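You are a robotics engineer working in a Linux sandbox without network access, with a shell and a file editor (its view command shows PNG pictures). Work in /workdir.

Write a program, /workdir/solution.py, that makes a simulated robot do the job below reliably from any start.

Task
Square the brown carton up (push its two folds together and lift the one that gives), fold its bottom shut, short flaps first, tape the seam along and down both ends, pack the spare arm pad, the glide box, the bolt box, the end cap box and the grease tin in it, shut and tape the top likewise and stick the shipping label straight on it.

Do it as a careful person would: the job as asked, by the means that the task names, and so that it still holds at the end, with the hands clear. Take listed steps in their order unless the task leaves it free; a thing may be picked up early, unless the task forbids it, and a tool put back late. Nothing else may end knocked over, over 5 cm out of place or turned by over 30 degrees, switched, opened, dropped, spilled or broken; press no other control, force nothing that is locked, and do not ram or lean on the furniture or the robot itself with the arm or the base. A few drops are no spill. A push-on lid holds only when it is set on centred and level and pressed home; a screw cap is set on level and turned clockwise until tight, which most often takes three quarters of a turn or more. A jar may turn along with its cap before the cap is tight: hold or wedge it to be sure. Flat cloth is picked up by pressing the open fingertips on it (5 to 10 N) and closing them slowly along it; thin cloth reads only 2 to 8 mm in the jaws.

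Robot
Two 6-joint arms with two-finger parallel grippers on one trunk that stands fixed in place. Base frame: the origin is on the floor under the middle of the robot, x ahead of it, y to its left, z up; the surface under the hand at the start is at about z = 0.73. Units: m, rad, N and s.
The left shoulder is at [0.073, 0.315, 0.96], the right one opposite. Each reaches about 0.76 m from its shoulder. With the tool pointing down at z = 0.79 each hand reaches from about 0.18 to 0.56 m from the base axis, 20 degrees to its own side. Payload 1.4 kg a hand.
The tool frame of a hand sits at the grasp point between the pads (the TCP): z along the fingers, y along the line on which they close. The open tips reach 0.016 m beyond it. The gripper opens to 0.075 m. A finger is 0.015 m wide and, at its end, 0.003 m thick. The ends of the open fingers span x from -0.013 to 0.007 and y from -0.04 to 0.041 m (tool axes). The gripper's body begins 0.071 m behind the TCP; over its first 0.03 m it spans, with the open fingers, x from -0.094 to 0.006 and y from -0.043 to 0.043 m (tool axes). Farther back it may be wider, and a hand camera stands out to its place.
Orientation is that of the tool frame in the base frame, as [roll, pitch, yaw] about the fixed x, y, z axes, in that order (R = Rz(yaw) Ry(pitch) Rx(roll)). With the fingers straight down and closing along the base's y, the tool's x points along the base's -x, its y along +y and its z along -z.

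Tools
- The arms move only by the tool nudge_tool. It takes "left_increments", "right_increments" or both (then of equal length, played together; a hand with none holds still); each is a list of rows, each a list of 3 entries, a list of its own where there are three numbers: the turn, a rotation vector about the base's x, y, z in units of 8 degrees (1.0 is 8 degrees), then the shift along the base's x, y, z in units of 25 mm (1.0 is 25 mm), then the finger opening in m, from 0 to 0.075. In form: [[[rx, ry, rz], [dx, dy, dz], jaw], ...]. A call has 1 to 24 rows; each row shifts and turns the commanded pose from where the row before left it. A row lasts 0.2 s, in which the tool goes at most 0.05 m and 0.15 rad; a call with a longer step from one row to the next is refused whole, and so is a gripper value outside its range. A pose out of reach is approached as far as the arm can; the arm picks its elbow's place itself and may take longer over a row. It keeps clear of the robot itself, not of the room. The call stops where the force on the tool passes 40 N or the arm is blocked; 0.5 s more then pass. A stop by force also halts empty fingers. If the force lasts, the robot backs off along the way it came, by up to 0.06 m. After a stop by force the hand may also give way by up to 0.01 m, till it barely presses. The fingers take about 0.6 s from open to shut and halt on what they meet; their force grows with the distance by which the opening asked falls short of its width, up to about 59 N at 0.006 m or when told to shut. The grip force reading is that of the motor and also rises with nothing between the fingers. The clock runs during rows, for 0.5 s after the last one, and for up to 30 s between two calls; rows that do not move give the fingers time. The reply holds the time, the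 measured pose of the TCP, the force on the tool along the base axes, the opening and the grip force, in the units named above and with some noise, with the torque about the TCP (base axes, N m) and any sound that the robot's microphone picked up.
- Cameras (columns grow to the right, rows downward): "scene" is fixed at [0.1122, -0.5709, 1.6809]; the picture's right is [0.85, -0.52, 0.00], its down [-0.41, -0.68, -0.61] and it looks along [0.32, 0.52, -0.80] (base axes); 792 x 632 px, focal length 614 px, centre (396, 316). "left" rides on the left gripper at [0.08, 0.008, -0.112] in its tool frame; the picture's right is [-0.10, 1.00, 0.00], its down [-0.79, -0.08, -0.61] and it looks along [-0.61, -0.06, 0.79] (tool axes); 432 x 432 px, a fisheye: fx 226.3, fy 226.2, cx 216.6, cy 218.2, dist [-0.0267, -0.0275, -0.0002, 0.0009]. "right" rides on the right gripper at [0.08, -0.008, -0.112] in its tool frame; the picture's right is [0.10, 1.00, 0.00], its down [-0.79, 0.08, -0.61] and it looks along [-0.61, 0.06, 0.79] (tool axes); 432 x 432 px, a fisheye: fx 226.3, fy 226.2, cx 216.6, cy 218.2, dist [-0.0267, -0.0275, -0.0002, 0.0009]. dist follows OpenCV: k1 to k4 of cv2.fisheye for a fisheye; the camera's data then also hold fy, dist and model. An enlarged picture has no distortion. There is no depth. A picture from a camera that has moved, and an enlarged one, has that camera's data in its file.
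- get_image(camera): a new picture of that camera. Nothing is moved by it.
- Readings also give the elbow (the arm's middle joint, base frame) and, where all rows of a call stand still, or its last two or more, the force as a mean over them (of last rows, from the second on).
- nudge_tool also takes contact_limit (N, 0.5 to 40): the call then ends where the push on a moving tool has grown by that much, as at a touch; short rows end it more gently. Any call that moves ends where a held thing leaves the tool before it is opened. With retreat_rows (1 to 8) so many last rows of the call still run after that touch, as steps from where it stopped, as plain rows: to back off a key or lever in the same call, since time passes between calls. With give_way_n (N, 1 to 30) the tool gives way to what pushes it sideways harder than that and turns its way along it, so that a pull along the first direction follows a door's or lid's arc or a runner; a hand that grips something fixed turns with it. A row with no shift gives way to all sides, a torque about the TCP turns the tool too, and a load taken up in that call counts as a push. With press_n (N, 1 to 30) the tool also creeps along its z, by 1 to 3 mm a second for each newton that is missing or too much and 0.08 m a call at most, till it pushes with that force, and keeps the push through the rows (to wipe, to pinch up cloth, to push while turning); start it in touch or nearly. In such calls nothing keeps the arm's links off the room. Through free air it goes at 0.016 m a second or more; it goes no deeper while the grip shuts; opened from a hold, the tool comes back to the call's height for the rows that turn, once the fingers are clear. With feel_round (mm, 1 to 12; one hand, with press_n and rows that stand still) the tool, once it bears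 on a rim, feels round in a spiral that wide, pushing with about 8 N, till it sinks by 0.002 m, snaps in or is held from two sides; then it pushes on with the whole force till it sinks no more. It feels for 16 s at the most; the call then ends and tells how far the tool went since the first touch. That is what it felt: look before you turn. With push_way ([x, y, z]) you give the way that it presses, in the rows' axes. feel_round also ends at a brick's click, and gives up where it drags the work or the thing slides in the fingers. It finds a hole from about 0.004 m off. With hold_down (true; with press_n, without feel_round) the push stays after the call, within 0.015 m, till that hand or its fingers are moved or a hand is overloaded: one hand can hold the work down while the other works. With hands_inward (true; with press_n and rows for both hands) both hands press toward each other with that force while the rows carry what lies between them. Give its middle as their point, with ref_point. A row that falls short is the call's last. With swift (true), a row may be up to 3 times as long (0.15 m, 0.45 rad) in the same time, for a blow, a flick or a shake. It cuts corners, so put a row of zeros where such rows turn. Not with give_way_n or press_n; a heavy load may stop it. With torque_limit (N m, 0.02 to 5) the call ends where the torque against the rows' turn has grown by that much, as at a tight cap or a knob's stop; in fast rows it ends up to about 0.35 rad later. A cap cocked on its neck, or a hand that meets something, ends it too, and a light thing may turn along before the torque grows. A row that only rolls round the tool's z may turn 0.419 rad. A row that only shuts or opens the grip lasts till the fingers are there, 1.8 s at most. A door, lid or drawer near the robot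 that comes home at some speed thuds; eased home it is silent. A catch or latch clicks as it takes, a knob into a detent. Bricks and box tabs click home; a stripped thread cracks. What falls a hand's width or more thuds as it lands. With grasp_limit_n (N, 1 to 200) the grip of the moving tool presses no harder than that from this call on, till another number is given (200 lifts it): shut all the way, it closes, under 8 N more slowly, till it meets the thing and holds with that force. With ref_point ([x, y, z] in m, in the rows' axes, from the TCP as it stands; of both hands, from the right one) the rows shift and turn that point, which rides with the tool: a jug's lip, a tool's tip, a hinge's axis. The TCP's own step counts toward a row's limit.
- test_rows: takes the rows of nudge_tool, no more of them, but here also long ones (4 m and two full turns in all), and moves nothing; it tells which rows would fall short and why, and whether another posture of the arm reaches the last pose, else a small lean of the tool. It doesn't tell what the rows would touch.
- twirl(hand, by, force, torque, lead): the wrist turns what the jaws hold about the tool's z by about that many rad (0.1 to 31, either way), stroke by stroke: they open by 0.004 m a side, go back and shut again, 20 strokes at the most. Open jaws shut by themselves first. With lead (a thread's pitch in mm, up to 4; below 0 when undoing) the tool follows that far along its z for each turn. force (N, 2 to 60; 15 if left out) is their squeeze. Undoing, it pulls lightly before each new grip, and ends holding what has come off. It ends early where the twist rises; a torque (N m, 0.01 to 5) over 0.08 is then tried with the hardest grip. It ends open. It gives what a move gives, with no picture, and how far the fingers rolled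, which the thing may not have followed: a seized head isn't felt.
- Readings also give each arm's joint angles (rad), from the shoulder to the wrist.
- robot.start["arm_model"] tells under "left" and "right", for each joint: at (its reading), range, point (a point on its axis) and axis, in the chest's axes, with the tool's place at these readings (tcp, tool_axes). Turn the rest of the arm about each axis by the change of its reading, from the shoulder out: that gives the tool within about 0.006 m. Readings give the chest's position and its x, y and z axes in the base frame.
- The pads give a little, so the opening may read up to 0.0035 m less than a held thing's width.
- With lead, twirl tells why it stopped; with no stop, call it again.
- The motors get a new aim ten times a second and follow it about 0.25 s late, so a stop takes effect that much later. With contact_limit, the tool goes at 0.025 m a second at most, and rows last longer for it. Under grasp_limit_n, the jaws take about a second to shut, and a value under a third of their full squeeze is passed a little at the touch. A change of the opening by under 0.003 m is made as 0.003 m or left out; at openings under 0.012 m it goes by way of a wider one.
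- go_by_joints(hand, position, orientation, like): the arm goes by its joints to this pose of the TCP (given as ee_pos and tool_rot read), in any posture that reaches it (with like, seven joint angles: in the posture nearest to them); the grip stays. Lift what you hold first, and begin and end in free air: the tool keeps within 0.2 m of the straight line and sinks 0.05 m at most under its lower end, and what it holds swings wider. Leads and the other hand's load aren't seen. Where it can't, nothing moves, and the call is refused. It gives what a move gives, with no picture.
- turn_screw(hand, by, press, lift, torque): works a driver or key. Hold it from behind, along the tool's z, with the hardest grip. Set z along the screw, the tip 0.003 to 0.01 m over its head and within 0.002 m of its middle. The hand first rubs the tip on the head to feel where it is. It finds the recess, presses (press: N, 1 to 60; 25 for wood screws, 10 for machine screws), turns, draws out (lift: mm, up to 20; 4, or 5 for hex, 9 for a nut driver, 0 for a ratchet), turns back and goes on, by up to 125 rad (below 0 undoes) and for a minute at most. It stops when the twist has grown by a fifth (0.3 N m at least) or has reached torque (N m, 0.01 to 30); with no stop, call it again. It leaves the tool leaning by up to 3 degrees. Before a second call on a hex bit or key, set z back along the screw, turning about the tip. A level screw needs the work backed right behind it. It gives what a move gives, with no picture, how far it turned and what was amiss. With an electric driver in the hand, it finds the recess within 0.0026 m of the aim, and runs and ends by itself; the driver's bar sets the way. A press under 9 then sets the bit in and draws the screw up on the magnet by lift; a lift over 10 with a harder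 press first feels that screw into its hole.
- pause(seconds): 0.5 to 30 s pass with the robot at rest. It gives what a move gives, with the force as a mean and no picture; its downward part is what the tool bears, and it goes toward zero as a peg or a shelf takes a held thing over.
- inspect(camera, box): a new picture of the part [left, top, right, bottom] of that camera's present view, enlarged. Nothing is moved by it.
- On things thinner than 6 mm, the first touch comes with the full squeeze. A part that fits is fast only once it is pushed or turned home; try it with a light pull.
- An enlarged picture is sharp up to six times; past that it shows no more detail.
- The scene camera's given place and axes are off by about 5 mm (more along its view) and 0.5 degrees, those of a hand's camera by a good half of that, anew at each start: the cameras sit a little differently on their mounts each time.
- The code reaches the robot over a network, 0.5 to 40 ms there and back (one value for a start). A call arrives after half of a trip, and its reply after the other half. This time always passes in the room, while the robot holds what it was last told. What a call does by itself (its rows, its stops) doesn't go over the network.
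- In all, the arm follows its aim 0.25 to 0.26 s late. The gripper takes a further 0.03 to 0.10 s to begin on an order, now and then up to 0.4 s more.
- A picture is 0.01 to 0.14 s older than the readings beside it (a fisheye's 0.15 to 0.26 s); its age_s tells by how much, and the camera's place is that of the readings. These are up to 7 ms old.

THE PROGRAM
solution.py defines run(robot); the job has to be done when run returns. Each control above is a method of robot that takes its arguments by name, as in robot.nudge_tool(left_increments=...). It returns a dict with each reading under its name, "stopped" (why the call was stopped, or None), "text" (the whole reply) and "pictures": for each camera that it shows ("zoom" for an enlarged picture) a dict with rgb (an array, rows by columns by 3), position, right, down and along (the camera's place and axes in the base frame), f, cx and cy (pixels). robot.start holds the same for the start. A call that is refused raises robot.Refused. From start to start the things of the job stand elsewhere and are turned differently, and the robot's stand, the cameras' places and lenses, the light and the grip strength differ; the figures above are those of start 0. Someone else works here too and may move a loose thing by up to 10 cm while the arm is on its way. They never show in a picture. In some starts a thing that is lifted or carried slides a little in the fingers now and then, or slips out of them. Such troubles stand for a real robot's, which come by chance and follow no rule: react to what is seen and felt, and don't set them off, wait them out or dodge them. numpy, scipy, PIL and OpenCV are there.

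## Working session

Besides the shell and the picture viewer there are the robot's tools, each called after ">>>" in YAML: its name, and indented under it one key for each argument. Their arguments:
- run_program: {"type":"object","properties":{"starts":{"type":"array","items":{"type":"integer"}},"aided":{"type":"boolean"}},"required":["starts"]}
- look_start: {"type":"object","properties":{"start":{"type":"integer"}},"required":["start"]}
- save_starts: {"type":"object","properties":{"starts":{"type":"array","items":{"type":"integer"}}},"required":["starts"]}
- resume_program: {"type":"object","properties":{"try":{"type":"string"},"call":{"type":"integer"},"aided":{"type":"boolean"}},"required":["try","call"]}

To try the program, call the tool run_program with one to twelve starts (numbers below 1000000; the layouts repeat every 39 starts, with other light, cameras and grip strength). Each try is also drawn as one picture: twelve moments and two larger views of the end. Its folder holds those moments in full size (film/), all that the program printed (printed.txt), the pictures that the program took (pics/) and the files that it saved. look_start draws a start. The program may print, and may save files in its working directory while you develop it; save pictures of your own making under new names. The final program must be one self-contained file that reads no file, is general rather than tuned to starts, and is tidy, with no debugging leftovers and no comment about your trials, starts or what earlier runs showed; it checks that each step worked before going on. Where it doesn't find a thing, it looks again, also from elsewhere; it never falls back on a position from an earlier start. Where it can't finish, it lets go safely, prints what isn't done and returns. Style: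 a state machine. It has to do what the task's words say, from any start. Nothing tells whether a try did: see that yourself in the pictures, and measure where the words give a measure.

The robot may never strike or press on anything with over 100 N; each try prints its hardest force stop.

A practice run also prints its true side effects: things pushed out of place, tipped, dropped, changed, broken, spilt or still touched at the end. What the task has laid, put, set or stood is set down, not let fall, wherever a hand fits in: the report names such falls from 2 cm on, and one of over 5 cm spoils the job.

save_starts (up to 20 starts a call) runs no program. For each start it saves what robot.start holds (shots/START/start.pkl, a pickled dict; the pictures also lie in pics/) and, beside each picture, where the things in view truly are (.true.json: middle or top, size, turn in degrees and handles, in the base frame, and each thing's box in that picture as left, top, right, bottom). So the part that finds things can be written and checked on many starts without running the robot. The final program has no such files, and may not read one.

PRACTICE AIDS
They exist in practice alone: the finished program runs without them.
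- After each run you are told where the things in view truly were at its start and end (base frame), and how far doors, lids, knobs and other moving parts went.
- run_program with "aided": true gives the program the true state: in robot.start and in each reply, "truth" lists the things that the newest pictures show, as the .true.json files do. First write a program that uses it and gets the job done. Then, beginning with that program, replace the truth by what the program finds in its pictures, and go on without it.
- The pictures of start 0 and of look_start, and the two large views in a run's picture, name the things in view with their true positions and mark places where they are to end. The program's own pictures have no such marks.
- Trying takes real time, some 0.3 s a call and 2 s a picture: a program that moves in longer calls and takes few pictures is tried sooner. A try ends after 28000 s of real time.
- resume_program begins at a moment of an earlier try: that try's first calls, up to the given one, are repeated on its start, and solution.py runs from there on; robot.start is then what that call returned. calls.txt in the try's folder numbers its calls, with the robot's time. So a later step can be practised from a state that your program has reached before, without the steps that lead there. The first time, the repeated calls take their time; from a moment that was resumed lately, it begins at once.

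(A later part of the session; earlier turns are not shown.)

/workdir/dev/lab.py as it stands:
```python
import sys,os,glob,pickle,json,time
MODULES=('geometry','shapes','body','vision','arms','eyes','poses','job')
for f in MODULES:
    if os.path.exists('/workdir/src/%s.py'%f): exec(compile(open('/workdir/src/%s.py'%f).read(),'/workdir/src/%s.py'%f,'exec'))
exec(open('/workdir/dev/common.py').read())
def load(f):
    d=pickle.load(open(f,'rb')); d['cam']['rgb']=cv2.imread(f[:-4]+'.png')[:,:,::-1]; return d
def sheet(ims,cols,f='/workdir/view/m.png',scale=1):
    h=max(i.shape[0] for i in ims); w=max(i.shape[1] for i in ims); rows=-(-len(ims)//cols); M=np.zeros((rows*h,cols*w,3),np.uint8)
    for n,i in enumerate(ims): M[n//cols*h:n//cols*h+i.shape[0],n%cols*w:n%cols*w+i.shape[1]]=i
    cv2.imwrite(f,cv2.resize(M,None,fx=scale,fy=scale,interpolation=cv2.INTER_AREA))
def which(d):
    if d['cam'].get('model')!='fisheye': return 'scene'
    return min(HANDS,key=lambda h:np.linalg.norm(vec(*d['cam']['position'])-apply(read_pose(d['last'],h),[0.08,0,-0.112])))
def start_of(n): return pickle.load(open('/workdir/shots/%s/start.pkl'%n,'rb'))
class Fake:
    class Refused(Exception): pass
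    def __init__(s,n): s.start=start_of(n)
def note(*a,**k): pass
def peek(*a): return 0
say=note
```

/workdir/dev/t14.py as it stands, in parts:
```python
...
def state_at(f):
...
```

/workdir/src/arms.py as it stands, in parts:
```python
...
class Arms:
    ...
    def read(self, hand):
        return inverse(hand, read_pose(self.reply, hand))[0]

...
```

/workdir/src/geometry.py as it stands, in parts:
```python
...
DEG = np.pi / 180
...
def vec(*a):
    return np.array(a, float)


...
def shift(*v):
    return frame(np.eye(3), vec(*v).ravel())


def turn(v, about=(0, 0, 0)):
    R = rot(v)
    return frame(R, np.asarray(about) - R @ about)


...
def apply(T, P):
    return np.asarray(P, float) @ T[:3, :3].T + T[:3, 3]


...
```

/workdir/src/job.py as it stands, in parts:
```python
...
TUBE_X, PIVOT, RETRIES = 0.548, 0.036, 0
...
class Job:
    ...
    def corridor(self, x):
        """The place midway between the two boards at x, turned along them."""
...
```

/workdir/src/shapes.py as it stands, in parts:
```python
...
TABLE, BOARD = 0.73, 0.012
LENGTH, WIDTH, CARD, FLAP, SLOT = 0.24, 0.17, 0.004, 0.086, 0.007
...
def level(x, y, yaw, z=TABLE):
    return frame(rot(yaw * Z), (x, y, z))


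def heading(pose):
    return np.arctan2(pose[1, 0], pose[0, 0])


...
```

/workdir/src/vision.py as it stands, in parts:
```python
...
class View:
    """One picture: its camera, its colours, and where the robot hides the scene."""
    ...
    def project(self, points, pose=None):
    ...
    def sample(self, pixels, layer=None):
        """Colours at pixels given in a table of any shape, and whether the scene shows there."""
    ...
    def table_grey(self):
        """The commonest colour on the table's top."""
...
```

```bash
cd /workdir; sed -i 's#/workdir/runs/$1\*/log.txt#/workdir/runs/$1/log.txt#' dev/g; for s in 1 0 10 13 16; do echo "--- $s"; X='roll |ribs|down[0-9]|grip [lr]' dev/g 078_start$s '== centre' 150 | sed '/== squeeze/q' | grep -v '^[0-9]* *haul' ; done;  X='roll |ribs|down[0-9]|grip [lr]' dev/g 078_start1 '== centre' 150 | sed '/TROUBLE/q' | grep haul; python3 - <<'E'
import pickle,sys
__name__='x'
exec(open('/workdir/dev/t14.py').read())
import glob
for s in (7,1):
    f=sorted(glob.glob('/workdir/runs/078_start%d/n*_carton.pkl'%s))[0]
    job,views,st=state_at(f)
    g=job.corridor(TUBE_X) @ shift(0, WIDTH / 2 - 0.004, 0); print(s,g[:2,3],heading(g)/DEG)
E
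```

```text
--- 1
43 == centre t=64
44 carton met [0.90] at 0.437 0.033 -11 open 2 flaps 0/0/-0/0 err [-1.2 1.2 -0.1] -0.2 tilt 0 open 2.0 bot 0/0/0/-0 top ?/0/0/-0
48 carton met [0.71] at 0.438 0.034 -11 open 2 flaps 0/-0/0/0 err [ 0.1 2.3 -0. ] -0.2 tilt 0 open 2.0 bot 0/0/0/-0
60 carton met [0.65] at 0.542 0.056 -7 open 2 flaps 0/-0/-0/0 err [-1.1 1.5 -0. ] -0.3 tilt 0 open 2.0 bot 0/0/0/-0
61    TROUBLE centre the carton isn't between the boards T[0.533 -0.029 0.737] a[0.99 -0.12 0.00] b-7 tilt 0 open 2.0 bot 0/0/0/-0 F [-1 1 3] [0 0 2]
66 carton met [0.74] at 0.542 0.056 -7 open 2 flaps 0/-0/-0/0 err [-0.7 0.9 0. ] -0.1 tilt -0 open 2.0 bot 0/0/0/-0
70 carton met [0.65] at 0.545 0.056 -7 open 2 flaps 0/-0/0/0 err [ 1.1 1.5 -0. ] -0.4 tilt 0 open 2.0 bot 0/0/0/-0
78 carton met [0.65] at 0.552 0.061 -3 open 2 flaps 0/-0/0/0 err [-1. 1.7 -0. ] -0.4 tilt 0 open 2.0 bot 0/0/0/-0
78 == squeeze t=102
--- 0
44 == centre t=66
45 carton met [0.82] at 0.477 0.059 5 open 2 flaps -0/-0/0/0 err [-1.7 -0.7 -0.1] -0.2 tilt 0 open 2.0 bot 0/0/0/-0 top 0/0/?/?
49 carton met [0.69] at 0.479 0.060 4 open 2 flaps 0/-0/-0/0 err [-0.4 -0.4 -0.1] -0.5 tilt 0 open 2.0 bot 0/0/0/-0 top 0/0/0/?
59 carton met [0.50] at 0.543 0.078 2 open 2 flaps -0/-0/-0/0 err [ 4.9 -0.4 -0.1] -0.1 tilt 0 open 2.0 bot 0/0/0/-0 top 0/0/-0/?
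59 == squeeze t=81
--- 10
45 == centre t=67
46 carton met [0.84] at 0.413 -0.035 7 open 2 flaps 0/-0/0/0 err [-2.1 0.2 -0.1] -0.0 tilt 0 open 2.0 bot 0/0/0/-0 top 0/0/?/-0
50 carton met [0.75] at 0.413 -0.033 7 open 2 flaps -0/-0/-0/0 err [-2.3 2.4 -0.1] -0.2 tilt 0 open 2.0 bot 0/0/0/-0 top 0/0/?/-0
64 carton met [0.53] at 0.547 -0.032 -11 open 2 flaps -0/-0/-0/-0 err [-2.3 2.9 -0. ] 0.1 tilt 0 open 2.0 bot 0/0/0/-0
64 == squeeze t=85
--- 13
45 == centre t=67
46 carton met [0.78] at 0.414 -0.052 1 open 2 flaps 0/0/-0/0 err [-1.1 -4.6 -0.1] 0.1 tilt 0 open 2.0 bot 0/0/0/-0
50 carton met [0.66] at 0.416 -0.045 1 open 2 flaps 0/0/0/0 err [ 0.9 1.7 -0. ] 0.0 tilt 0 open 2.0 bot 0/0/0/-0
62 carton met [0.37 0.38] at 0.552 -0.009 -3 open 2 flaps 0/-0/-0/0 err [ 8.2 -0.2 -0. ] 0.0 tilt 0 open 2.0 bot 0/0/0/-0
62 == squeeze t=85
--- 16
43 == centre t=66
44 carton met [0.82] at 0.505 0.004 -13 open 2 flaps 0/0/0/0 err [-0.4 0.6 -0.6] 0.1 tilt 0 open 2.0 bot 0/0/0/-0 top ?/?/0/-0
48 carton met [0.70] at 0.506 0.007 -13 open 2 flaps -0/0/0/0 err [ 1. 3.6 -0.1] -0.3 tilt -0 open 2.0 bot 0/0/0/-0 top ?/0/0/-0
57 carton met [0.66] at 0.555 0.005 -8 open 2 flaps -0/0/0/0 err [ 0.5 4.2 -0.1] -0.2 tilt -0 open 2.0 bot 0/0/0/-0 top ?/0/0/-0
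57 == squeeze t=80
51   haul lag [-5. -1. 2. 0.] pull [0. 0. 0. 0.]
52   haul lag [-4. -2. 1. -0.] pull [-0.4 -0.1 0.1 0. ]
53   haul lag [-1. -2. 2. -1.] pull [-0.8 -0.3 0.2 -0. ]
54   haul lag [ 1. -2. -3. -2.] pull [-0.9 -0.4 0.3 -0.1]
55   haul lag [-1. 0. -5. -1.] pull [-0.8 -0.6 0. -0.2]
7 [ 0.549 -0.006] -1.0496164397160708
1 [0.55  0.062] -1.1095965627631534
```

```bash
cd /workdir; ls runs/078_start7/pics | tail -12 | tr '\n' ' '; cat dev/p; ls runs/078_start7/film
```

```text
089_left.json 089_left.png 090_right.json 090_right.png 099_zoom.json 099_zoom.png 100_left.json 100_left.png 101_right.json 101_right.png 102_zoom.json 102_zoom.png #!/usr/bin/env python3
# p RUNGLOB size cols n1 n2 fK ...: sheet of pictures by file number (fK: film frame K)
exec(open('/workdir/dev/lab.py').read())
run=glob.glob('/workdir/runs/'+sys.argv[1]+'*')[0]; s=int(sys.argv[2]); ims=[]
for n in sys.argv[4:]:
    f=glob.glob(run+('/film/%02d_*.png'%int(n[1:]) if n[0]=='f' else '/pics/%03d_*.png'%int(n)))[0]; i=cv2.imread(f); i=cv2.resize(i,None,fx=s/max(i.shape),fy=s/max(i.shape),interpolation=cv2.INTER_AREA); cv2.putText(i,n,(3,14),0,.5,(0,255,255)); ims.append(i)
sheet(ims,int(sys.argv[3]))
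00_0s.png
01_12s.png
02_21s.png
03_44s.png
04_58s.png
05_64s.png
06_78s.png
07_83s.png
08_95s.png
09_107s.png
10_113s.png
11_122s.png
```

```bash
cd /workdir; dev/p 078_start7 520 3 f6 f7 102 100 101 f9
```

```text
(no output)
```

View /workdir/view/m.png

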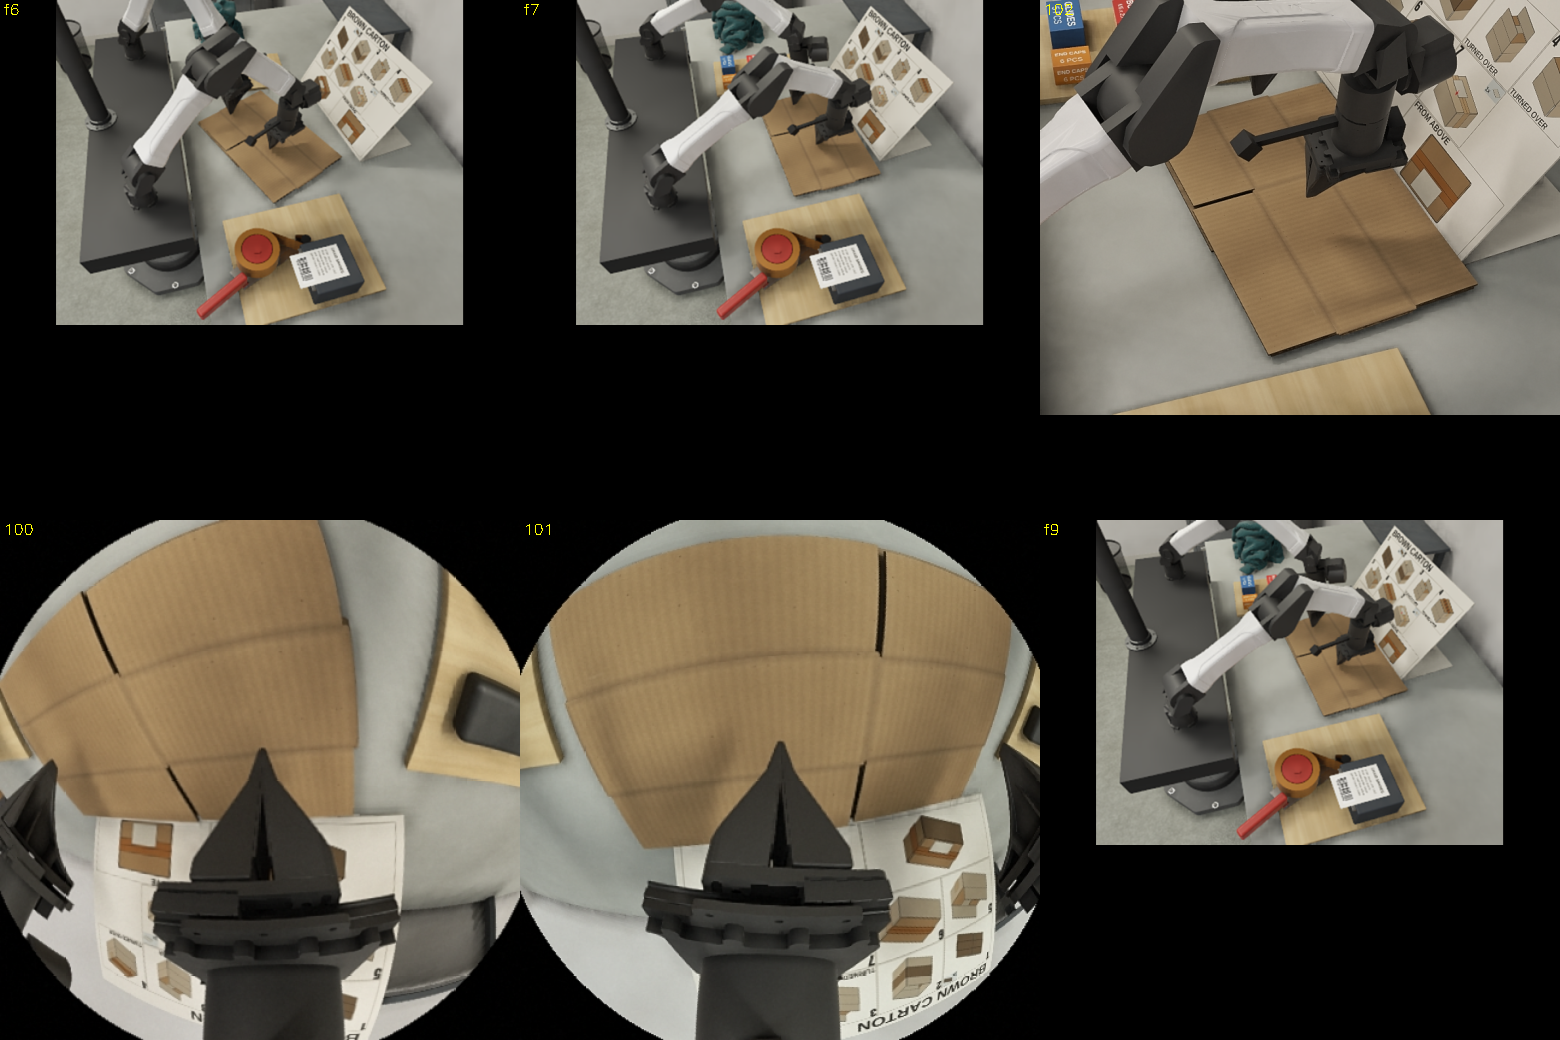

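```bash
cd /workdir; cat src/shapes.py; cat src/vision.py; cat dev/lab.py
```

```text
# ---------------------------------------------------------------- the things, as boxes and discs

TABLE, BOARD = 0.73, 0.012
LENGTH, WIDTH, CARD, FLAP, SLOT = 0.24, 0.17, 0.004, 0.086, 0.007
CREASES = (0.051, 0.047)
ROLLER, ROLLER_RADIUS = vec(0.1415, -0.0505, 0.002), 0.012
GREY, BROWN, WOOD, AMBER, RED, BLUE, GREEN, BLACK, WHITE = range(9)
LYING, ON_FLAPS, ON_BOTTOM = range(3)

Part = namedtuple('Part', 'pose half colour disc')


def box(pose, size, colour):
    return Part(pose, np.asarray(size, float) / 2, colour, False)


def disc(pose, diameter, height, colour):
    return Part(pose, vec(diameter, diameter, height) / 2, colour, True)


def placed(pose, parts):
    return [part._replace(pose=pose @ part.pose) for part in parts]


def level(x, y, yaw, z=TABLE):
    return frame(rot(yaw * Z), (x, y, z))


def heading(pose):
    return np.arctan2(pose[1, 0], pose[0, 0])


def slid(pose, x):
    """A pose shifted by x[:2] on the table and turned by x[2] about its own upright."""
    return shift(x[0], x[1], 0) @ turn(x[2] * Z, pose[:3, 3]) @ pose


# Each thing's frame lies under it, on what it stands on; the gun's lies in its middle, with x toward its nose.
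SHAPES = {
    'order board': [box(shift(0, 0, BOARD / 2), (0.34, 0.2, BOARD), WOOD)],
    'packing board': [box(shift(0, 0, BOARD / 2), (0.34, 0.28, BOARD), WOOD)],
    'spare arm pad': [box(shift(0, 0, 0.012), (0.158, 0.047, 0.023), BLACK)],
    'glide box': [box(shift(0, 0, 0.019), (0.075, 0.05, 0.038), BLUE)],
    'bolt box': [box(shift(0, 0, 0.015), (0.06, 0.04, 0.03), RED)],
    'end cap box': [box(shift(0, 0, 0.017), (0.055, 0.04, 0.034), AMBER)],
    'grease tin': [disc(shift(0, 0, 0.015), 0.052, 0.03, GREEN)],
    'feeder': [box(shift(0, 0, 0.037), (0.106, 0.119, 0.074), BLACK)],
    'label': [box(np.eye(4), (0.114, 0.076, 0.001), WHITE)],
    'gun': [disc(shift(0.036, 0.0095, 0.002), 0.107, 0.047, AMBER), disc(shift(0.036, 0.0095, 0.006), 0.072, 0.04, RED),
            box(shift(-0.089, -0.016, 0.001), (0.125, 0.02, 0.027), RED), disc(shift(ROLLER), 0.024, 0.047, AMBER),
            disc(shift(ROLLER + 0.001 * Z), 0.022, 0.05, BLACK),
            box(shift(0.1137, 0.0007, 0.002) @ turn(-49.6 * DEG * Z), (0.114, 0.001, 0.047), AMBER)],
}
GUN_HEIGHT, LABEL_ON_FEEDER = 0.029, shift(-0.031, 0, 0.075)


def wall_frames(opening):
    """The frames of the front, left, back and right wall: x along the tube, y along the wall, z inward.

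    They are given from the tube's middle, with y toward the left wall and z toward the back wall."""
    rise = WIDTH * vec(0, -np.cos(opening), np.sin(opening))
    corners = np.array([-LENGTH * Y - rise, LENGTH * Y - rise, LENGTH * Y + rise, -LENGTH * Y + rise]) / 2
    frames = []
    for a, b in zip(corners, np.roll(corners, -1, 0)):
        along = unit(b - a)
        inward = vec(0, -along[2], along[1])
        frames.append(frame(np.column_stack([X, along, inward]), (a + b) / 2 - inward * CARD / 2))
    return frames


class Carton(namedtuple('Carton', 'place stance opening flaps')):
    """The carton. Its place lies on the table, under the front wall when it lies and else under its middle, with y
    along the long walls. The flaps' angles are those of the end that faces the robot or faces up."""

    def middle(self):
        if self.stance == LYING:
            return self.place @ shift(0, 0, CARD / 2) @ inv(wall_frames(self.opening)[0])
        height = CREASES[0] + (FLAP if self.stance == ON_FLAPS else CARD / 2)
        return self.place @ shift(0, 0, height) @ turn(np.pi / 2 * Y)

    def centre(self):
        """The standing carton's middle, with z up."""
        return raised(self.place, self.middle()[2, 3] - TABLE)

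    def parts(self):
        parts, far_end = [], np.pi / 2 if self.stance == ON_BOTTOM else 0.0
        for i, wall in enumerate(wall_frames(self.opening)):
            span, crease = (LENGTH, WIDTH)[i % 2], CREASES[i % 2]
            parts.append(box(wall, (2 * crease, span, CARD), BROWN))
            for end, angle in ((-1, self.flaps[i]), (1, far_end)):
                hinge = wall @ shift(end * crease * X) @ turn(-end * angle * Y)
                parts.append(box(hinge @ shift(end * FLAP / 2 * X), (FLAP, span - SLOT, CARD), BROWN))
        return placed(self.middle(), parts)


def clearance(balls, parts):
    """The least gap between any of the balls and any of the parts."""
    if not parts:
        return 1.0
    poses, half = np.array([part.pose for part in parts]), np.array([part.half for part in parts])
    local = np.einsum('pji,pbj->pbi', poses[:, :3, :3], balls[:, :3] - poses[:, None, :3, 3])
    beyond = np.abs(local) - half[:, None]
    discs = np.array([part.disc for part in parts])
    beyond[discs, :, 0] = np.hypot(local[discs, :, 0], local[discs, :, 1]) - half[discs, :1]
    beyond[discs, :, 1] = -1
    return (np.linalg.norm(np.maximum(beyond, 0), axis=2) + np.minimum(beyond.max(2), 0) - balls[:, 3]).min()


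# ---------------------------------------------------------------- seeing

# Each colour against the table's grey: log(red / green), log(blue / green), log(green), how far each may stray,
# and how much it counts when it is darker than that.
COLOURS = np.array([[0, 0, 0], [0.18, -0.265, -0.3], [0.11, -0.225, 0.0], [0.41, -0.66, -0.5], [0.9, -0.11, -0.85],
                    [-0.29, 0.3, -0.5], [-0.55, -0.45, -0.5], [0, 0.01, -0.95], [0, 0.02, 0.25]])
STRAY = np.array([[0.07, 0.08, 0.8], [0.06, 0.08, 0.6], [0.05, 0.07, 0.25], [0.14, 0.2, 0.6], [0.28, 0.14, 0.7],
                  [0.15, 0.15, 0.6], [0.25, 0.2, 0.6], [0.07, 0.08, 0.33], [0.05, 0.06, 0.22]])
SHADE = vec(1, 0.7, 0.6, 0.7, 0.7, 0.7, 0.7, 0.15, 0.7)


def cast(parts, origin, rays):
    """Distance, colour and face normal of what each ray meets first; the table lies behind everything."""
    distance = np.where(rays[:, 2] < -0.01, (TABLE - origin[2]) / np.minimum(rays[:, 2], -0.01), 9.0)
    colour, normal = np.full(len(rays), GREY), np.tile(Z, (len(rays), 1))
    for part in parts:
        R = part.pose[:3, :3]
        o, d = (origin - part.pose[:3, 3]) @ R, rays @ R + 1e-12
        near, far = -o / d - part.half / np.abs(d), -o / d + part.half / np.abs(d)
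        if part.disc:
            a, b = d[:, 0] ** 2 + d[:, 1] ** 2, d[:, :2] @ o[:2]
            root = b * b - a * (o[:2] @ o[:2] - part.half[0] ** 2)
            chord = np.where(root > 0, np.sqrt(np.abs(root)), -1.0)
            near[:, :2], far[:, :2] = ((-b - chord) / a)[:, None], ((-b + chord) / a)[:, None]
        t = near.max(1)
        hit = (t < far.min(1)) & (t > 0) & (t < distance)
        distance[hit], colour[hit], normal[hit] = t[hit], part.colour, R.T[near[hit].argmax(1)]
    return distance, colour, normal


def edge_points(part, spacing):
    """Points along a part's edges, and the edges' directions there, in the part's frame."""
    h, points, ways = part.half, [], []
    if part.disc:
        a = np.arange(0, 2 * np.pi, min(0.4, spacing / h[0]))
        for z in (-h[2], h[2]):
            points.append(np.column_stack([h[0] * np.cos(a), h[0] * np.sin(a), 0 * a + z]))
            ways.append(np.column_stack([-np.sin(a), np.cos(a), 0 * a]))
    for i in () if part.disc else np.nonzero(h > 0.004)[0]:
        n = max(2, int(2 * h[i] / spacing))
        for s, t in ((1, 1), (1, -1), (-1, 1), (-1, -1)):
            points.append(np.roll(np.column_stack([(np.arange(n) + 0.5) * 2 / n - 1, [s] * n, [t] * n]), i, 1) * h)
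            ways.append(np.tile(np.eye(3)[i], (n, 1)))
    return np.vstack(points), np.vstack(ways)


class View:
    """One picture: its camera, its colours, and where the robot hides the scene."""

    def __init__(self, picture, pose=None):
        told = frame(np.column_stack([picture[k] for k in ('right', 'down', 'along')]), picture['position'])
        self.pose = told if pose is None else pose
        self.focal = vec(picture['f'], picture.get('fy', picture['f']))
        self.centre = vec(picture['cx'], picture['cy'])
        self.bulge = picture['dist'] if picture.get('model') == 'fisheye' else None
        logs = np.log(cv2.GaussianBlur(picture['rgb'].astype(np.float32), (0, 0), 0.6) + 8)
        self.tints = np.dstack([logs[..., 0] - logs[..., 1], logs[..., 2] - logs[..., 1], logs[..., 1]])
        self.shares, self.trust = [], 1.0
        self.free = np.zeros(logs.shape[:2], np.uint8)
        self.free[2:-2, 2:-2] = 1
        if self.bulge is not None:
            v, u = np.indices(self.free.shape)
            self.free[np.hypot(u - self.centre[0], v - self.centre[1]) > 0.98 * self.focal[0]] = 0

    def bent(self, angle):
        k, square = self.bulge, angle * angle
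        return 1 + square * (k[0] + square * (k[1] + square * (k[2] + square * k[3])))

    def project(self, points, pose=None):
        pose = self.pose if pose is None else pose
        p = (np.atleast_2d(points) - pose[:3, 3]) @ pose[:3, :3]
        if self.bulge is None:
            return self.centre + self.focal * p[..., :2] / np.maximum(p[..., 2:], 1e-3)
        r = np.hypot(p[..., :1], p[..., 1:2]) + 1e-12
        angle = np.minimum(np.arctan2(r, p[..., 2:]), 1.4)
        return self.centre + self.focal * p[..., :2] * (angle * self.bent(angle) / r)

    def rays(self, pixels, pose=None):
        pose = self.pose if pose is None else pose
        p = (np.atleast_2d(pixels) - self.centre) / self.focal
        r = np.hypot(p[:, :1], p[:, 1:]) + 1e-12
        angle = np.arctan(r)
        for _ in range(0 if self.bulge is None else 6):
            angle = np.minimum(r / self.bent(angle), 1.4)
        return np.hstack([p / r * np.sin(angle), np.cos(angle)]) @ pose[:3, :3].T

    def hide(self, points):
        """Masks what lies behind a convex piece of the robot."""
        if ((points - self.pose[:3, 3]) @ self.pose[:3, 2]).min() > 0.005:
            hull = cv2.convexHull(np.clip(self.project(points), -5000, 5000).astype(np.int32))
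            cv2.fillConvexPoly(self.free, hull, 0)

    def hide_balls(self, balls, margin):
        ring = np.exp(1j * np.arange(10) * np.pi / 5)[:, None]
        for ball in balls:
            axes = tool(ball[:3], ball[:3] - self.pose[:3, 3], self.pose[:3, 0])
            self.hide(ball[:3] + (ball[3] + margin) * (ring.real * axes[:3, 0] + ring.imag * axes[:3, 1]))

    def sample(self, pixels, layer=None):
        """Colours at pixels given in a table of any shape, and whether the scene shows there."""
        layer = self.tints if layer is None else layer
        count = pixels.size // 2
        at = np.resize(pixels.astype(np.float32), (count // 1024 + 1, 1024, 2))
        values = cv2.remap(layer, at, None, cv2.INTER_LINEAR).reshape(-1, *layer.shape[2:])[:count]
        free = cv2.remap(self.free, at, None, cv2.INTER_NEAREST).ravel()[:count]
        return values.reshape(pixels.shape[:-1] + layer.shape[2:]), free.reshape(pixels.shape[:-1]) > 0

    def table_grey(self):
        """The commonest colour on the table's top."""
        spots = np.stack(np.meshgrid(np.arange(0.27, 0.75, 0.01), np.arange(-0.6, 0.6, 0.01), [TABLE]), -1)
        tints, free = self.sample(self.project(spots.reshape(-1, 3)))
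        tints = tints[free & (tints[:, 2] > 4.2)]
        mode = np.zeros(3)
        for width in (0.15, 0.1, 0.06, 0.04, 0.03, 0.03):
            weight = np.exp(-((tints - mode)[:, :2] ** 2).sum(1) / (2 * width ** 2)) + 1e-12
            mode = weight @ tints / weight.sum()
        return mode.astype(np.float32)

    def share(self, colour):
        """A picture of how clearly each pixel has this colour and no other."""
        if not self.shares:
            like = [likeness(self.tints, c).astype(np.float32) for c in range(len(COLOURS))]
            self.shares = [one * one / (sum(like) + 0.05) for one in like]
        return self.shares[colour]


def likeness(tints, colour):
    """How like a colour (or one colour for each row) these balanced tints are, from 0 to 1."""
    off = (tints - COLOURS[colour]) / STRAY[colour]
    off[..., 2] *= np.where(off[..., 2] < 0, SHADE[colour], 1)
    return np.exp(-(off ** 2).sum(-1) / 2)


def linear(tints):
    """Tints as amounts of light, which mix evenly across an edge; brightness counts less than hue."""
    return np.exp(tints[..., 2:]) * np.concatenate([np.exp(tints[..., :2]) - 1, 0 * tints[..., 2:] + 0.25], -1)


class Outline:
    """The edges of some parts that show from a place, with the colours that belong on their two sides."""

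    def __init__(self, origin, focal, parts, others, spacing):
        found = [edge_points(part, spacing) for part in parts]
        self.owner = np.concatenate([np.full(len(points), i) for i, (points, _) in enumerate(found)])
        self.local, ways = (np.vstack(column) for column in zip(*found))
        self.ways = np.einsum('nij,nj->ni', np.array([part.pose[:3, :3] for part in parts])[self.owner], ways)
        rays = self.points(parts) - origin
        distance = np.linalg.norm(rays, axis=1)
        rays /= distance[:, None]
        self.across = np.cross(rays, self.ways)
        self.across /= np.linalg.norm(self.across, axis=1)[:, None] + 1e-9
        fan = np.vstack([rays + pixels / focal * self.across for pixels in (0, -1.6, 1.6)])
        depth, colour, face = (a.reshape(3, -1, *a.shape[1:]) for a in cast(parts + others, origin, fan))
        self.sides = colour[1:].T
        crease = np.abs((face[1] * face[2]).sum(1)) < 0.9
        leap = np.abs(depth[1] - depth[2]) > 0.12 * distance
        self.keep((depth[0] > distance - 0.0015) & ((colour[1] != colour[2]) | crease | leap))

    def keep(self, chosen):
        for name in ('owner', 'local', 'ways', 'across', 'sides'):
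            setattr(self, name, getattr(self, name)[chosen])

    def points(self, parts):
        poses = np.array([part.pose for part in parts])[self.owner]
        return np.einsum('nij,nj->ni', poses[:, :3, :3], self.local) + poses[:, :3, 3]

    def lay_on(self, view, pose, parts):
        """Keeps what the picture can show, and gives its pixels and their normals."""
        self.keep(view.sample(view.project(self.points(parts), pose))[1])
        points = self.points(parts)
        pixels = view.project(points, pose)
        along = view.project(points + 0.002 * self.ways, pose) - pixels
        return pixels, along[:, ::-1] * [-1, 1] / (np.linalg.norm(along, axis=1)[:, None] + 1e-9)


def match(view, pixels, normals, sides, spread):
    """For each edge point: how far along its normal the picture has such an edge, and how sure that is."""
    reach = int(2.5 * spread) + 1
    steps = np.arange(-reach - 3, reach + 4.0)
    tints, free = view.sample(pixels[:, None] + steps[:, None] * normals[:, None])
    before, after = (tints[:, :-6] + tints[:, 1:-5]) / 2, (tints[:, 6:] + tints[:, 5:-1]) / 2
    fits = likeness(before, sides[:, :1]) * likeness(after, sides[:, 1:])
    contrast = linear(COLOURS[sides[:, 1]]) - linear(COLOURS[sides[:, 0]])
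    size, values = (contrast ** 2).sum(1)[:, None], linear(tints)
    slope = np.where(size > 0, ((values[:, 2:] - values[:, :-2]) @ contrast[:, :, None])[..., 0] / (size + 1e-9),
                     2.5 * np.abs(tints[:, 2:, 2] - tints[:, :-2, 2]))
    low, middle, high = slope[:, 1:-3], slope[:, 2:-2], slope[:, 3:-1]
    peak = (middle >= low) & (middle > high) & free[:, :-6] & free[:, 6:]
    offsets = steps[3:-3] + (high - low) / np.maximum(2 * (2 * middle - low - high), 1e-6) * peak
    score = peak * np.sqrt(fits) * np.clip(middle / 0.25, 0, 1) ** 2 * np.exp(-offsets ** 2 / (2 * spread ** 2))
    best = np.arange(len(score)), score.argmax(1)
    return offsets[best], score[best] / (score.sum(1) + 0.08)


def nudged(pose, x):
    """A pose shifted by x[:3] and turned by x[3:], both along its own axes."""
    return pose @ frame(rot(x[3:]), x[:3])


def fit(build, x, sigma, views, others=(), spreads=(6, 4, 3, 2, 1.5, 1.3), spacing=0.01, likely=None):
    """Moves the numbers x till the parts and cameras that build(x) gives agree with the pictures' edges.

    Returns them, and the share of the outline that was met."""
    likely, x, sigma = (np.array(a, float) for a in (x if likely is None else likely, x, sigma))
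    for spread in spreads:
        parts, poses = build(x)
        tried = [build(x + 1e-3 * step) for step in np.diag(sigma)]
        rows = []
        for i, view in enumerate(views):
            outline = Outline(poses[i][:3, 3], view.focal[0], parts, list(others), spacing)
            pixels, normals = outline.lay_on(view, poses[i], parts)
            slopes = [((view.project(outline.points(p), c[i]) - pixels) * normals).sum(1) * 1e3 for p, c in tried]
            rows.append(np.column_stack([*slopes, *match(view, pixels, normals, outline.sides, spread), np.full(len(pixels), view.trust)]))
        rows = np.vstack(rows)
        slopes, (offset, sure, trust) = rows[:, :-3], rows[:, -3:].T
        step = np.zeros(len(x))
        for width in (2 * spread, spread, 0.6 * spread, 0.6 * spread):
            weight = trust * sure / (1 + ((offset - slopes @ step) / width) ** 2) ** 2 / (1 + spread) ** 2
            firmness = (slopes.T * weight) @ slopes + np.eye(len(x))
            step = np.linalg.solve(firmness, slopes.T @ (weight * offset) - (x - likely) / sigma)
        x = x + step * sigma
    met = (sure > 0.4) & (np.abs(offset - slopes @ step) < 1.5)
    return x, met.sum() / (len(met) + 5)


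def colour_scores(parts, centre, views, moves, blur):
    """For each move (x, y, yaw about the centre): how well the moved parts lie over their colours, up to about 0.7."""
    total, count = np.zeros(len(moves)), 1e-9
    cos, sin = np.cos(moves[:, 2:]), np.sin(moves[:, 2:])
    spacing = max(np.linalg.norm(part.half) for part in parts) / 7
    for view in views:
        outline = Outline(view.pose[:3, 3], view.focal[0], parts, [], spacing)
        points = outline.points(parts) - centre
        pixels = blur * view.focal[0] / np.linalg.norm(centre - view.pose[:3, 3])
        for colour in {part.colour for part in parts}:
            inward = (outline.sides == colour) @ [-1, 1]
            chosen = inward != 0
            layer = cv2.GaussianBlur(view.share(colour), (0, 0), 0.6 * pixels)
            seen = []
            for way in (1, -1):
                p = points[chosen] + way * blur * inward[chosen, None] * outline.across[chosen]
                p = np.stack([cos * p[:, 0] - sin * p[:, 1] + moves[:, :1], sin * p[:, 0] + cos * p[:, 1] + moves[:, 1:2],
                              0 * cos + p[:, 2]], -1)
                seen.append(view.sample(view.project(p + centre), layer))
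            total += ((seen[0][0] - seen[1][0]) * (seen[0][1] & seen[1][1])).sum(1)
            count += chosen.sum()
    return total / count


def search(parts, centre, views, reach, swing):
    """The move on the table, within reach and swing, that lays the parts best over their colours, and its score."""
    size = max(np.linalg.norm((part.pose[:3, 3] - centre)[:2]) + np.linalg.norm(part.half[:2]) for part in parts)
    best, spans = np.zeros(3), vec(reach, reach, swing)
    for step in (0.015, 0.005):
        steps = vec(step, step, min(0.3, 1.3 * step / size))
        axes = [np.linspace(-span, span, 2 * int(np.ceil(span / s)) + 1) for span, s in zip(spans, steps)]
        moves = best + np.stack(np.meshgrid(*axes), -1).reshape(-1, 3)
        scores = colour_scores(parts, centre, views, moves, 0.003 + 0.5 * step)
        best, spans = moves[scores.argmax()], np.minimum(steps, spans)
    return best, scores.max()
import sys,os,glob,pickle,json,time
MODULES=('geometry','shapes','body','vision','arms','eyes','poses','job')
for f in MODULES:
    if os.path.exists('/workdir/src/%s.py'%f): exec(compile(open('/workdir/src/%s.py'%f).read(),'/workdir/src/%s.py'%f,'exec'))
exec(open('/workdir/dev/common.py').read())
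def load(f):
    d=pickle.load(open(f,'rb')); d['cam']['rgb']=cv2.imread(f[:-4]+'.png')[:,:,::-1]; return d
def sheet(ims,cols,f='/workdir/view/m.png',scale=1):
    h=max(i.shape[0] for i in ims); w=max(i.shape[1] for i in ims); rows=-(-len(ims)//cols); M=np.zeros((rows*h,cols*w,3),np.uint8)
    for n,i in enumerate(ims): M[n//cols*h:n//cols*h+i.shape[0],n%cols*w:n%cols*w+i.shape[1]]=i
    cv2.imwrite(f,cv2.resize(M,None,fx=scale,fy=scale,interpolation=cv2.INTER_AREA))
def which(d):
    if d['cam'].get('model')!='fisheye': return 'scene'
    return min(HANDS,key=lambda h:np.linalg.norm(vec(*d['cam']['position'])-apply(read_pose(d['last'],h),[0.08,0,-0.112])))
def start_of(n): return pickle.load(open('/workdir/shots/%s/start.pkl'%n,'rb'))
class Fake:
    class Refused(Exception): pass
    def __init__(s,n): s.start=start_of(n)
def note(*a,**k): pass
def peek(*a): return 0
say=note
```

```bash
cd /workdir; python3 - <<'E'
exec(open('/workdir/dev/lab.py').read())
import json
ims=[]
for s in range(20):
    st=pickle.load(open('shots/%d/start.pkl'%s,'rb')); p=st['pictures']['scene']; v=View(p)
    # orthographic view of the table plane
    xs=np.arange(1.0,0.15,-0.003); ys=np.arange(0.45,-0.45,-0.003); P=np.array([[x,y,TABLE] for x in xs for y in ys])
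    uv=v.project(P).reshape(len(xs),len(ys),2).astype(np.float32)
    im=cv2.remap(np.ascontiguousarray(p['rgb'][...,::-1]),uv[...,0],uv[...,1],cv2.INTER_LINEAR)
    for x in (0.6,0.7,0.8): r=int((1.0-x)/0.003); cv2.line(im,(0,r),(20,r),(0,0,255)); cv2.line(im,(280,r),(300,r),(0,0,255))
    cv2.putText(im,str(s),(3,14),0,.5,(0,255,255)); ims.append(im)
sheet(ims,5)
E
```

```text
(no output)
```

View /workdir/view/m.png

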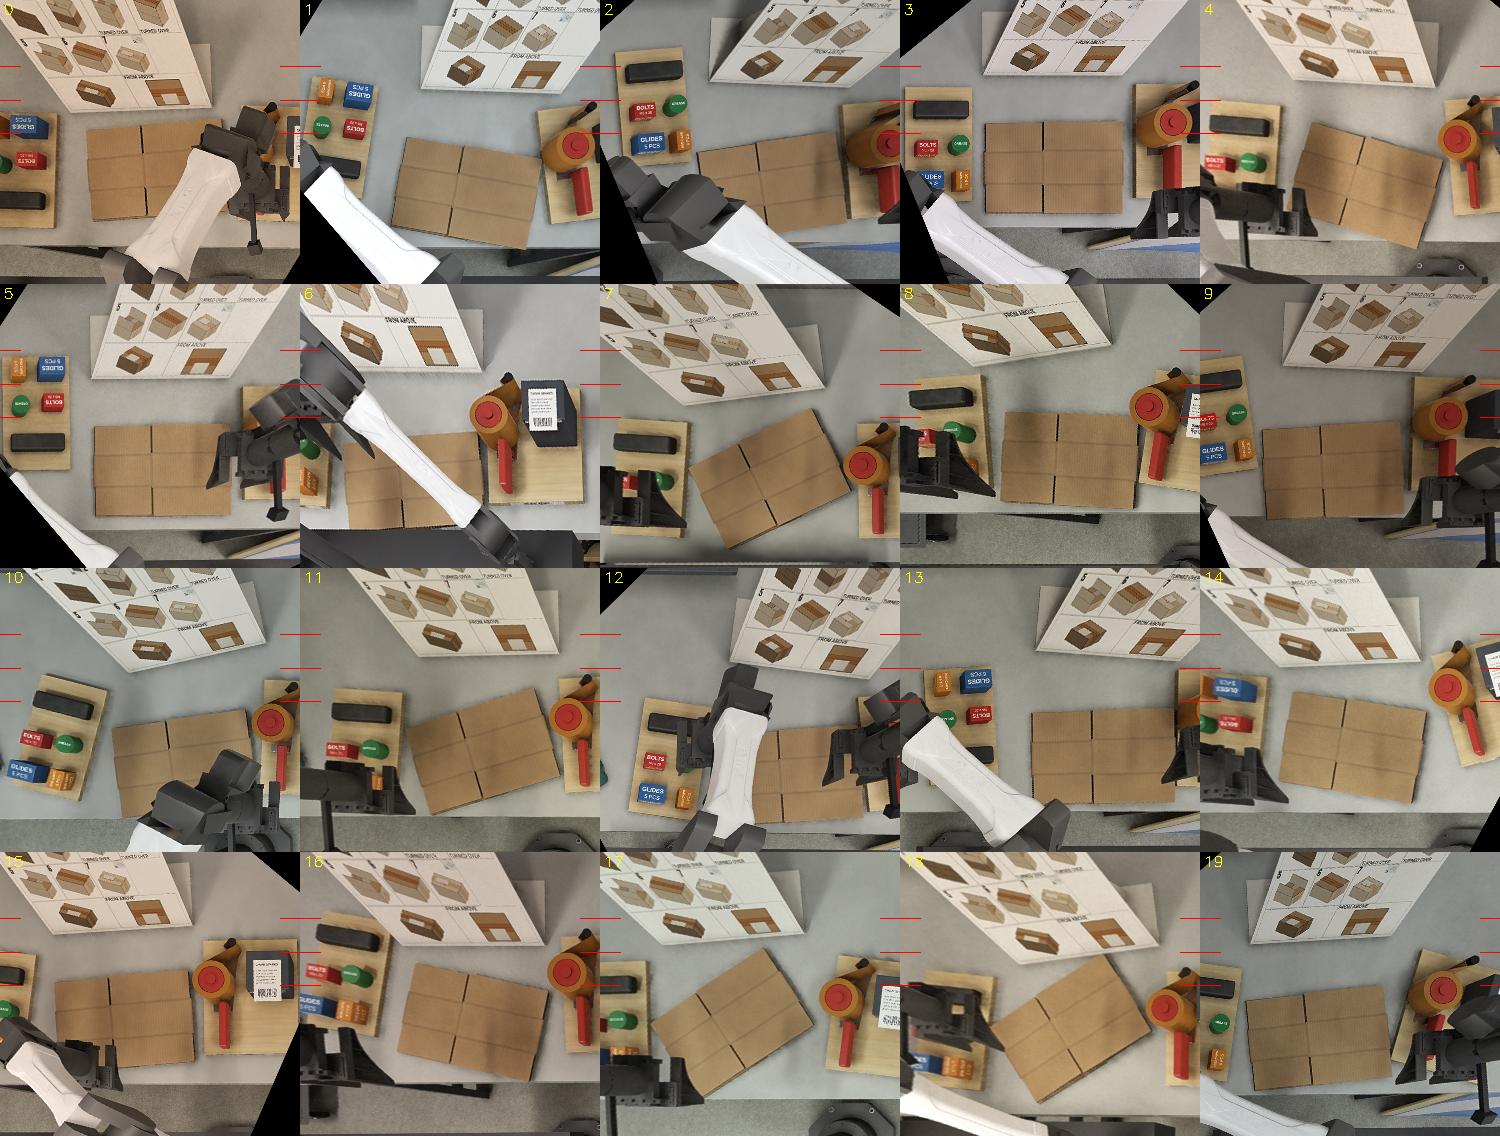

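```bash
cd /workdir; python3 - <<'E'
exec(open('/workdir/dev/lab.py').read())
ims=[]
for s in (3,11):
    st=start_of(s); p=st['pictures']['scene']; v=View(p)
    c=v.project(vec(0.82,-0.02,0.86))[0].astype(int); x0,y0=max(c[0]-190,0),max(c[1]-190,0); print(s,x0,y0)
    im=np.ascontiguousarray(p['rgb'][y0:y0+380,x0:x0+380,::-1]); im=cv2.resize(im,None,fx=2,fy=2,interpolation=cv2.INTER_CUBIC); ims.append(im)
sheet(ims,2)
E
```

```text
3 7 7
11 354 8
```

View /workdir/view/m.png

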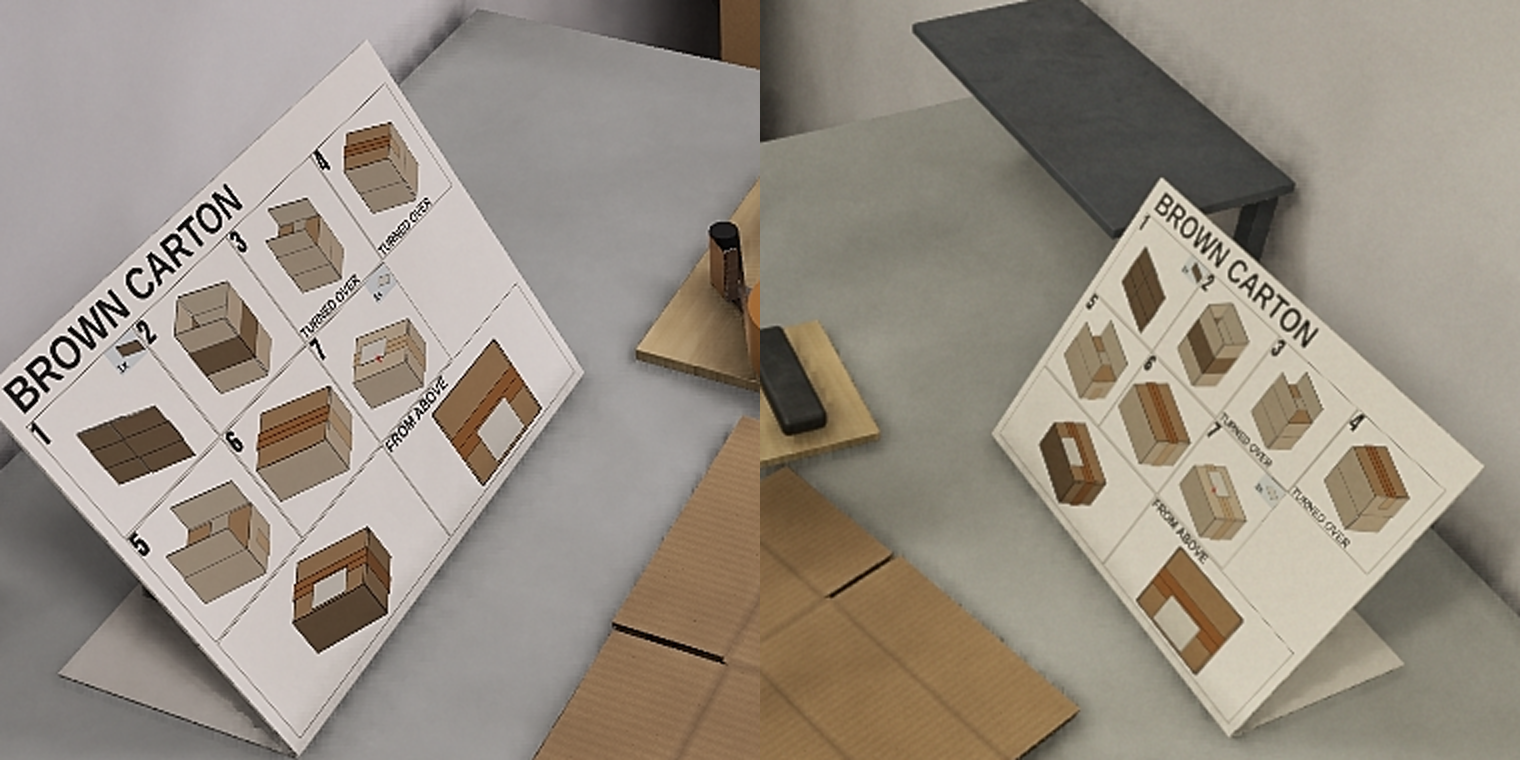

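```bash
cd /workdir; python3 - <<'E'
exec(open('/workdir/dev/lab.py').read())
obs={11:(np.array([(992,434),(1231,737),(1484,465),(1161,178)])-(760,0))/2+(354,8)-0.25, 3:np.array([(298,756),(583,373),(366,39)])/2+(7,7)-0.25}
V={s:View(start_of(s)['pictures']['scene']) for s in obs}
def sheetpose(p,lean): return level(*p)@turn(-lean*Y)   # x up the sheet
def res(x):
    r=[]
    for k,s in enumerate(obs):
        T=sheetpose(x[3+3*k:6+3*k],x[2]); P=np.array([(0,x[0]/2,0),(0,-x[0]/2,0),(x[1],-x[0]/2,0),(x[1],x[0]/2,0)])
        r+=list((V[s].project(apply(T,P))[:len(obs[s])]-obs[s]).ravel())
    return r
b=least_squares(res,[.42,.3,1.0,.74,0,0,.78,0,0]); x=b.x; print(x.round(3),x[2]/DEG,np.round(b.fun,1))
ims=[]
for k,s in enumerate(obs):
    T=sheetpose(x[3+3*k:6+3*k],x[2]); us=np.arange(x[1],0,-0.0006); ws=np.arange(x[0]/2,-x[0]/2,-0.0006)
    P=apply(T,np.stack(np.meshgrid(us,ws,[0],indexing='ij'),-1).reshape(-1,3)); uv=V[s].project(P).reshape(len(us),len(ws),2).astype(np.float32)
    ims.append(cv2.remap(np.ascontiguousarray(start_of(s)['pictures']['scene']['rgb'][...,::-1]),uv[...,0],uv[...,1],cv2.INTER_CUBIC))
    v=V[s]; v.tints-=v.table_grey()
    print([v.sample(v.project(apply(T,vec(a,b_,0))))[0].round(2).tolist() for a,b_ in ((.2,.15),(.22,.05),(.13,.05),(.06,-.13),(.06,.1),(.13,-.15))])
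sheet(ims,2)
E
```

```text
[ 0.419  0.301  1.049  0.741 -0.117  0.025  0.775 -0.006 -0.001] 60.10261023213238 [ 0.5  0.6 -0.1 -0.4 -0.1 -0.  -0.2  0.2 -0.2  0.4  0.5 -0.5 -0.3 -0.2]
[[[0.18000000715255737, -0.23999999463558197, -0.6499999761581421]], [[0.1899999976158142, -0.2199999988079071, -0.6100000143051147]], [[0.11999999731779099, -0.15000000596046448, -0.1599999964237213]], [[0.23000000417232513, -0.33000001311302185, -0.28999999165534973]], [[0.11999999731779099, -0.10999999940395355, -0.12999999523162842]], [[0.019999999552965164, 0.0, 0.3100000023841858]]]
[[[0.1899999976158142, -0.25, -0.6399999856948853]], [[0.1899999976158142, -0.25999999046325684, -0.6800000071525574]], [[0.09000000357627869, -0.12999999523162842, -0.09000000357627869]], [[0.23000000417232513, -0.30000001192092896, -0.3100000023841858]], [[0.029999999329447746, -0.03999999910593033, 0.18000000715255737]], [[0.019999999552965164, -0.009999999776482582, 0.3100000023841858]]]
```

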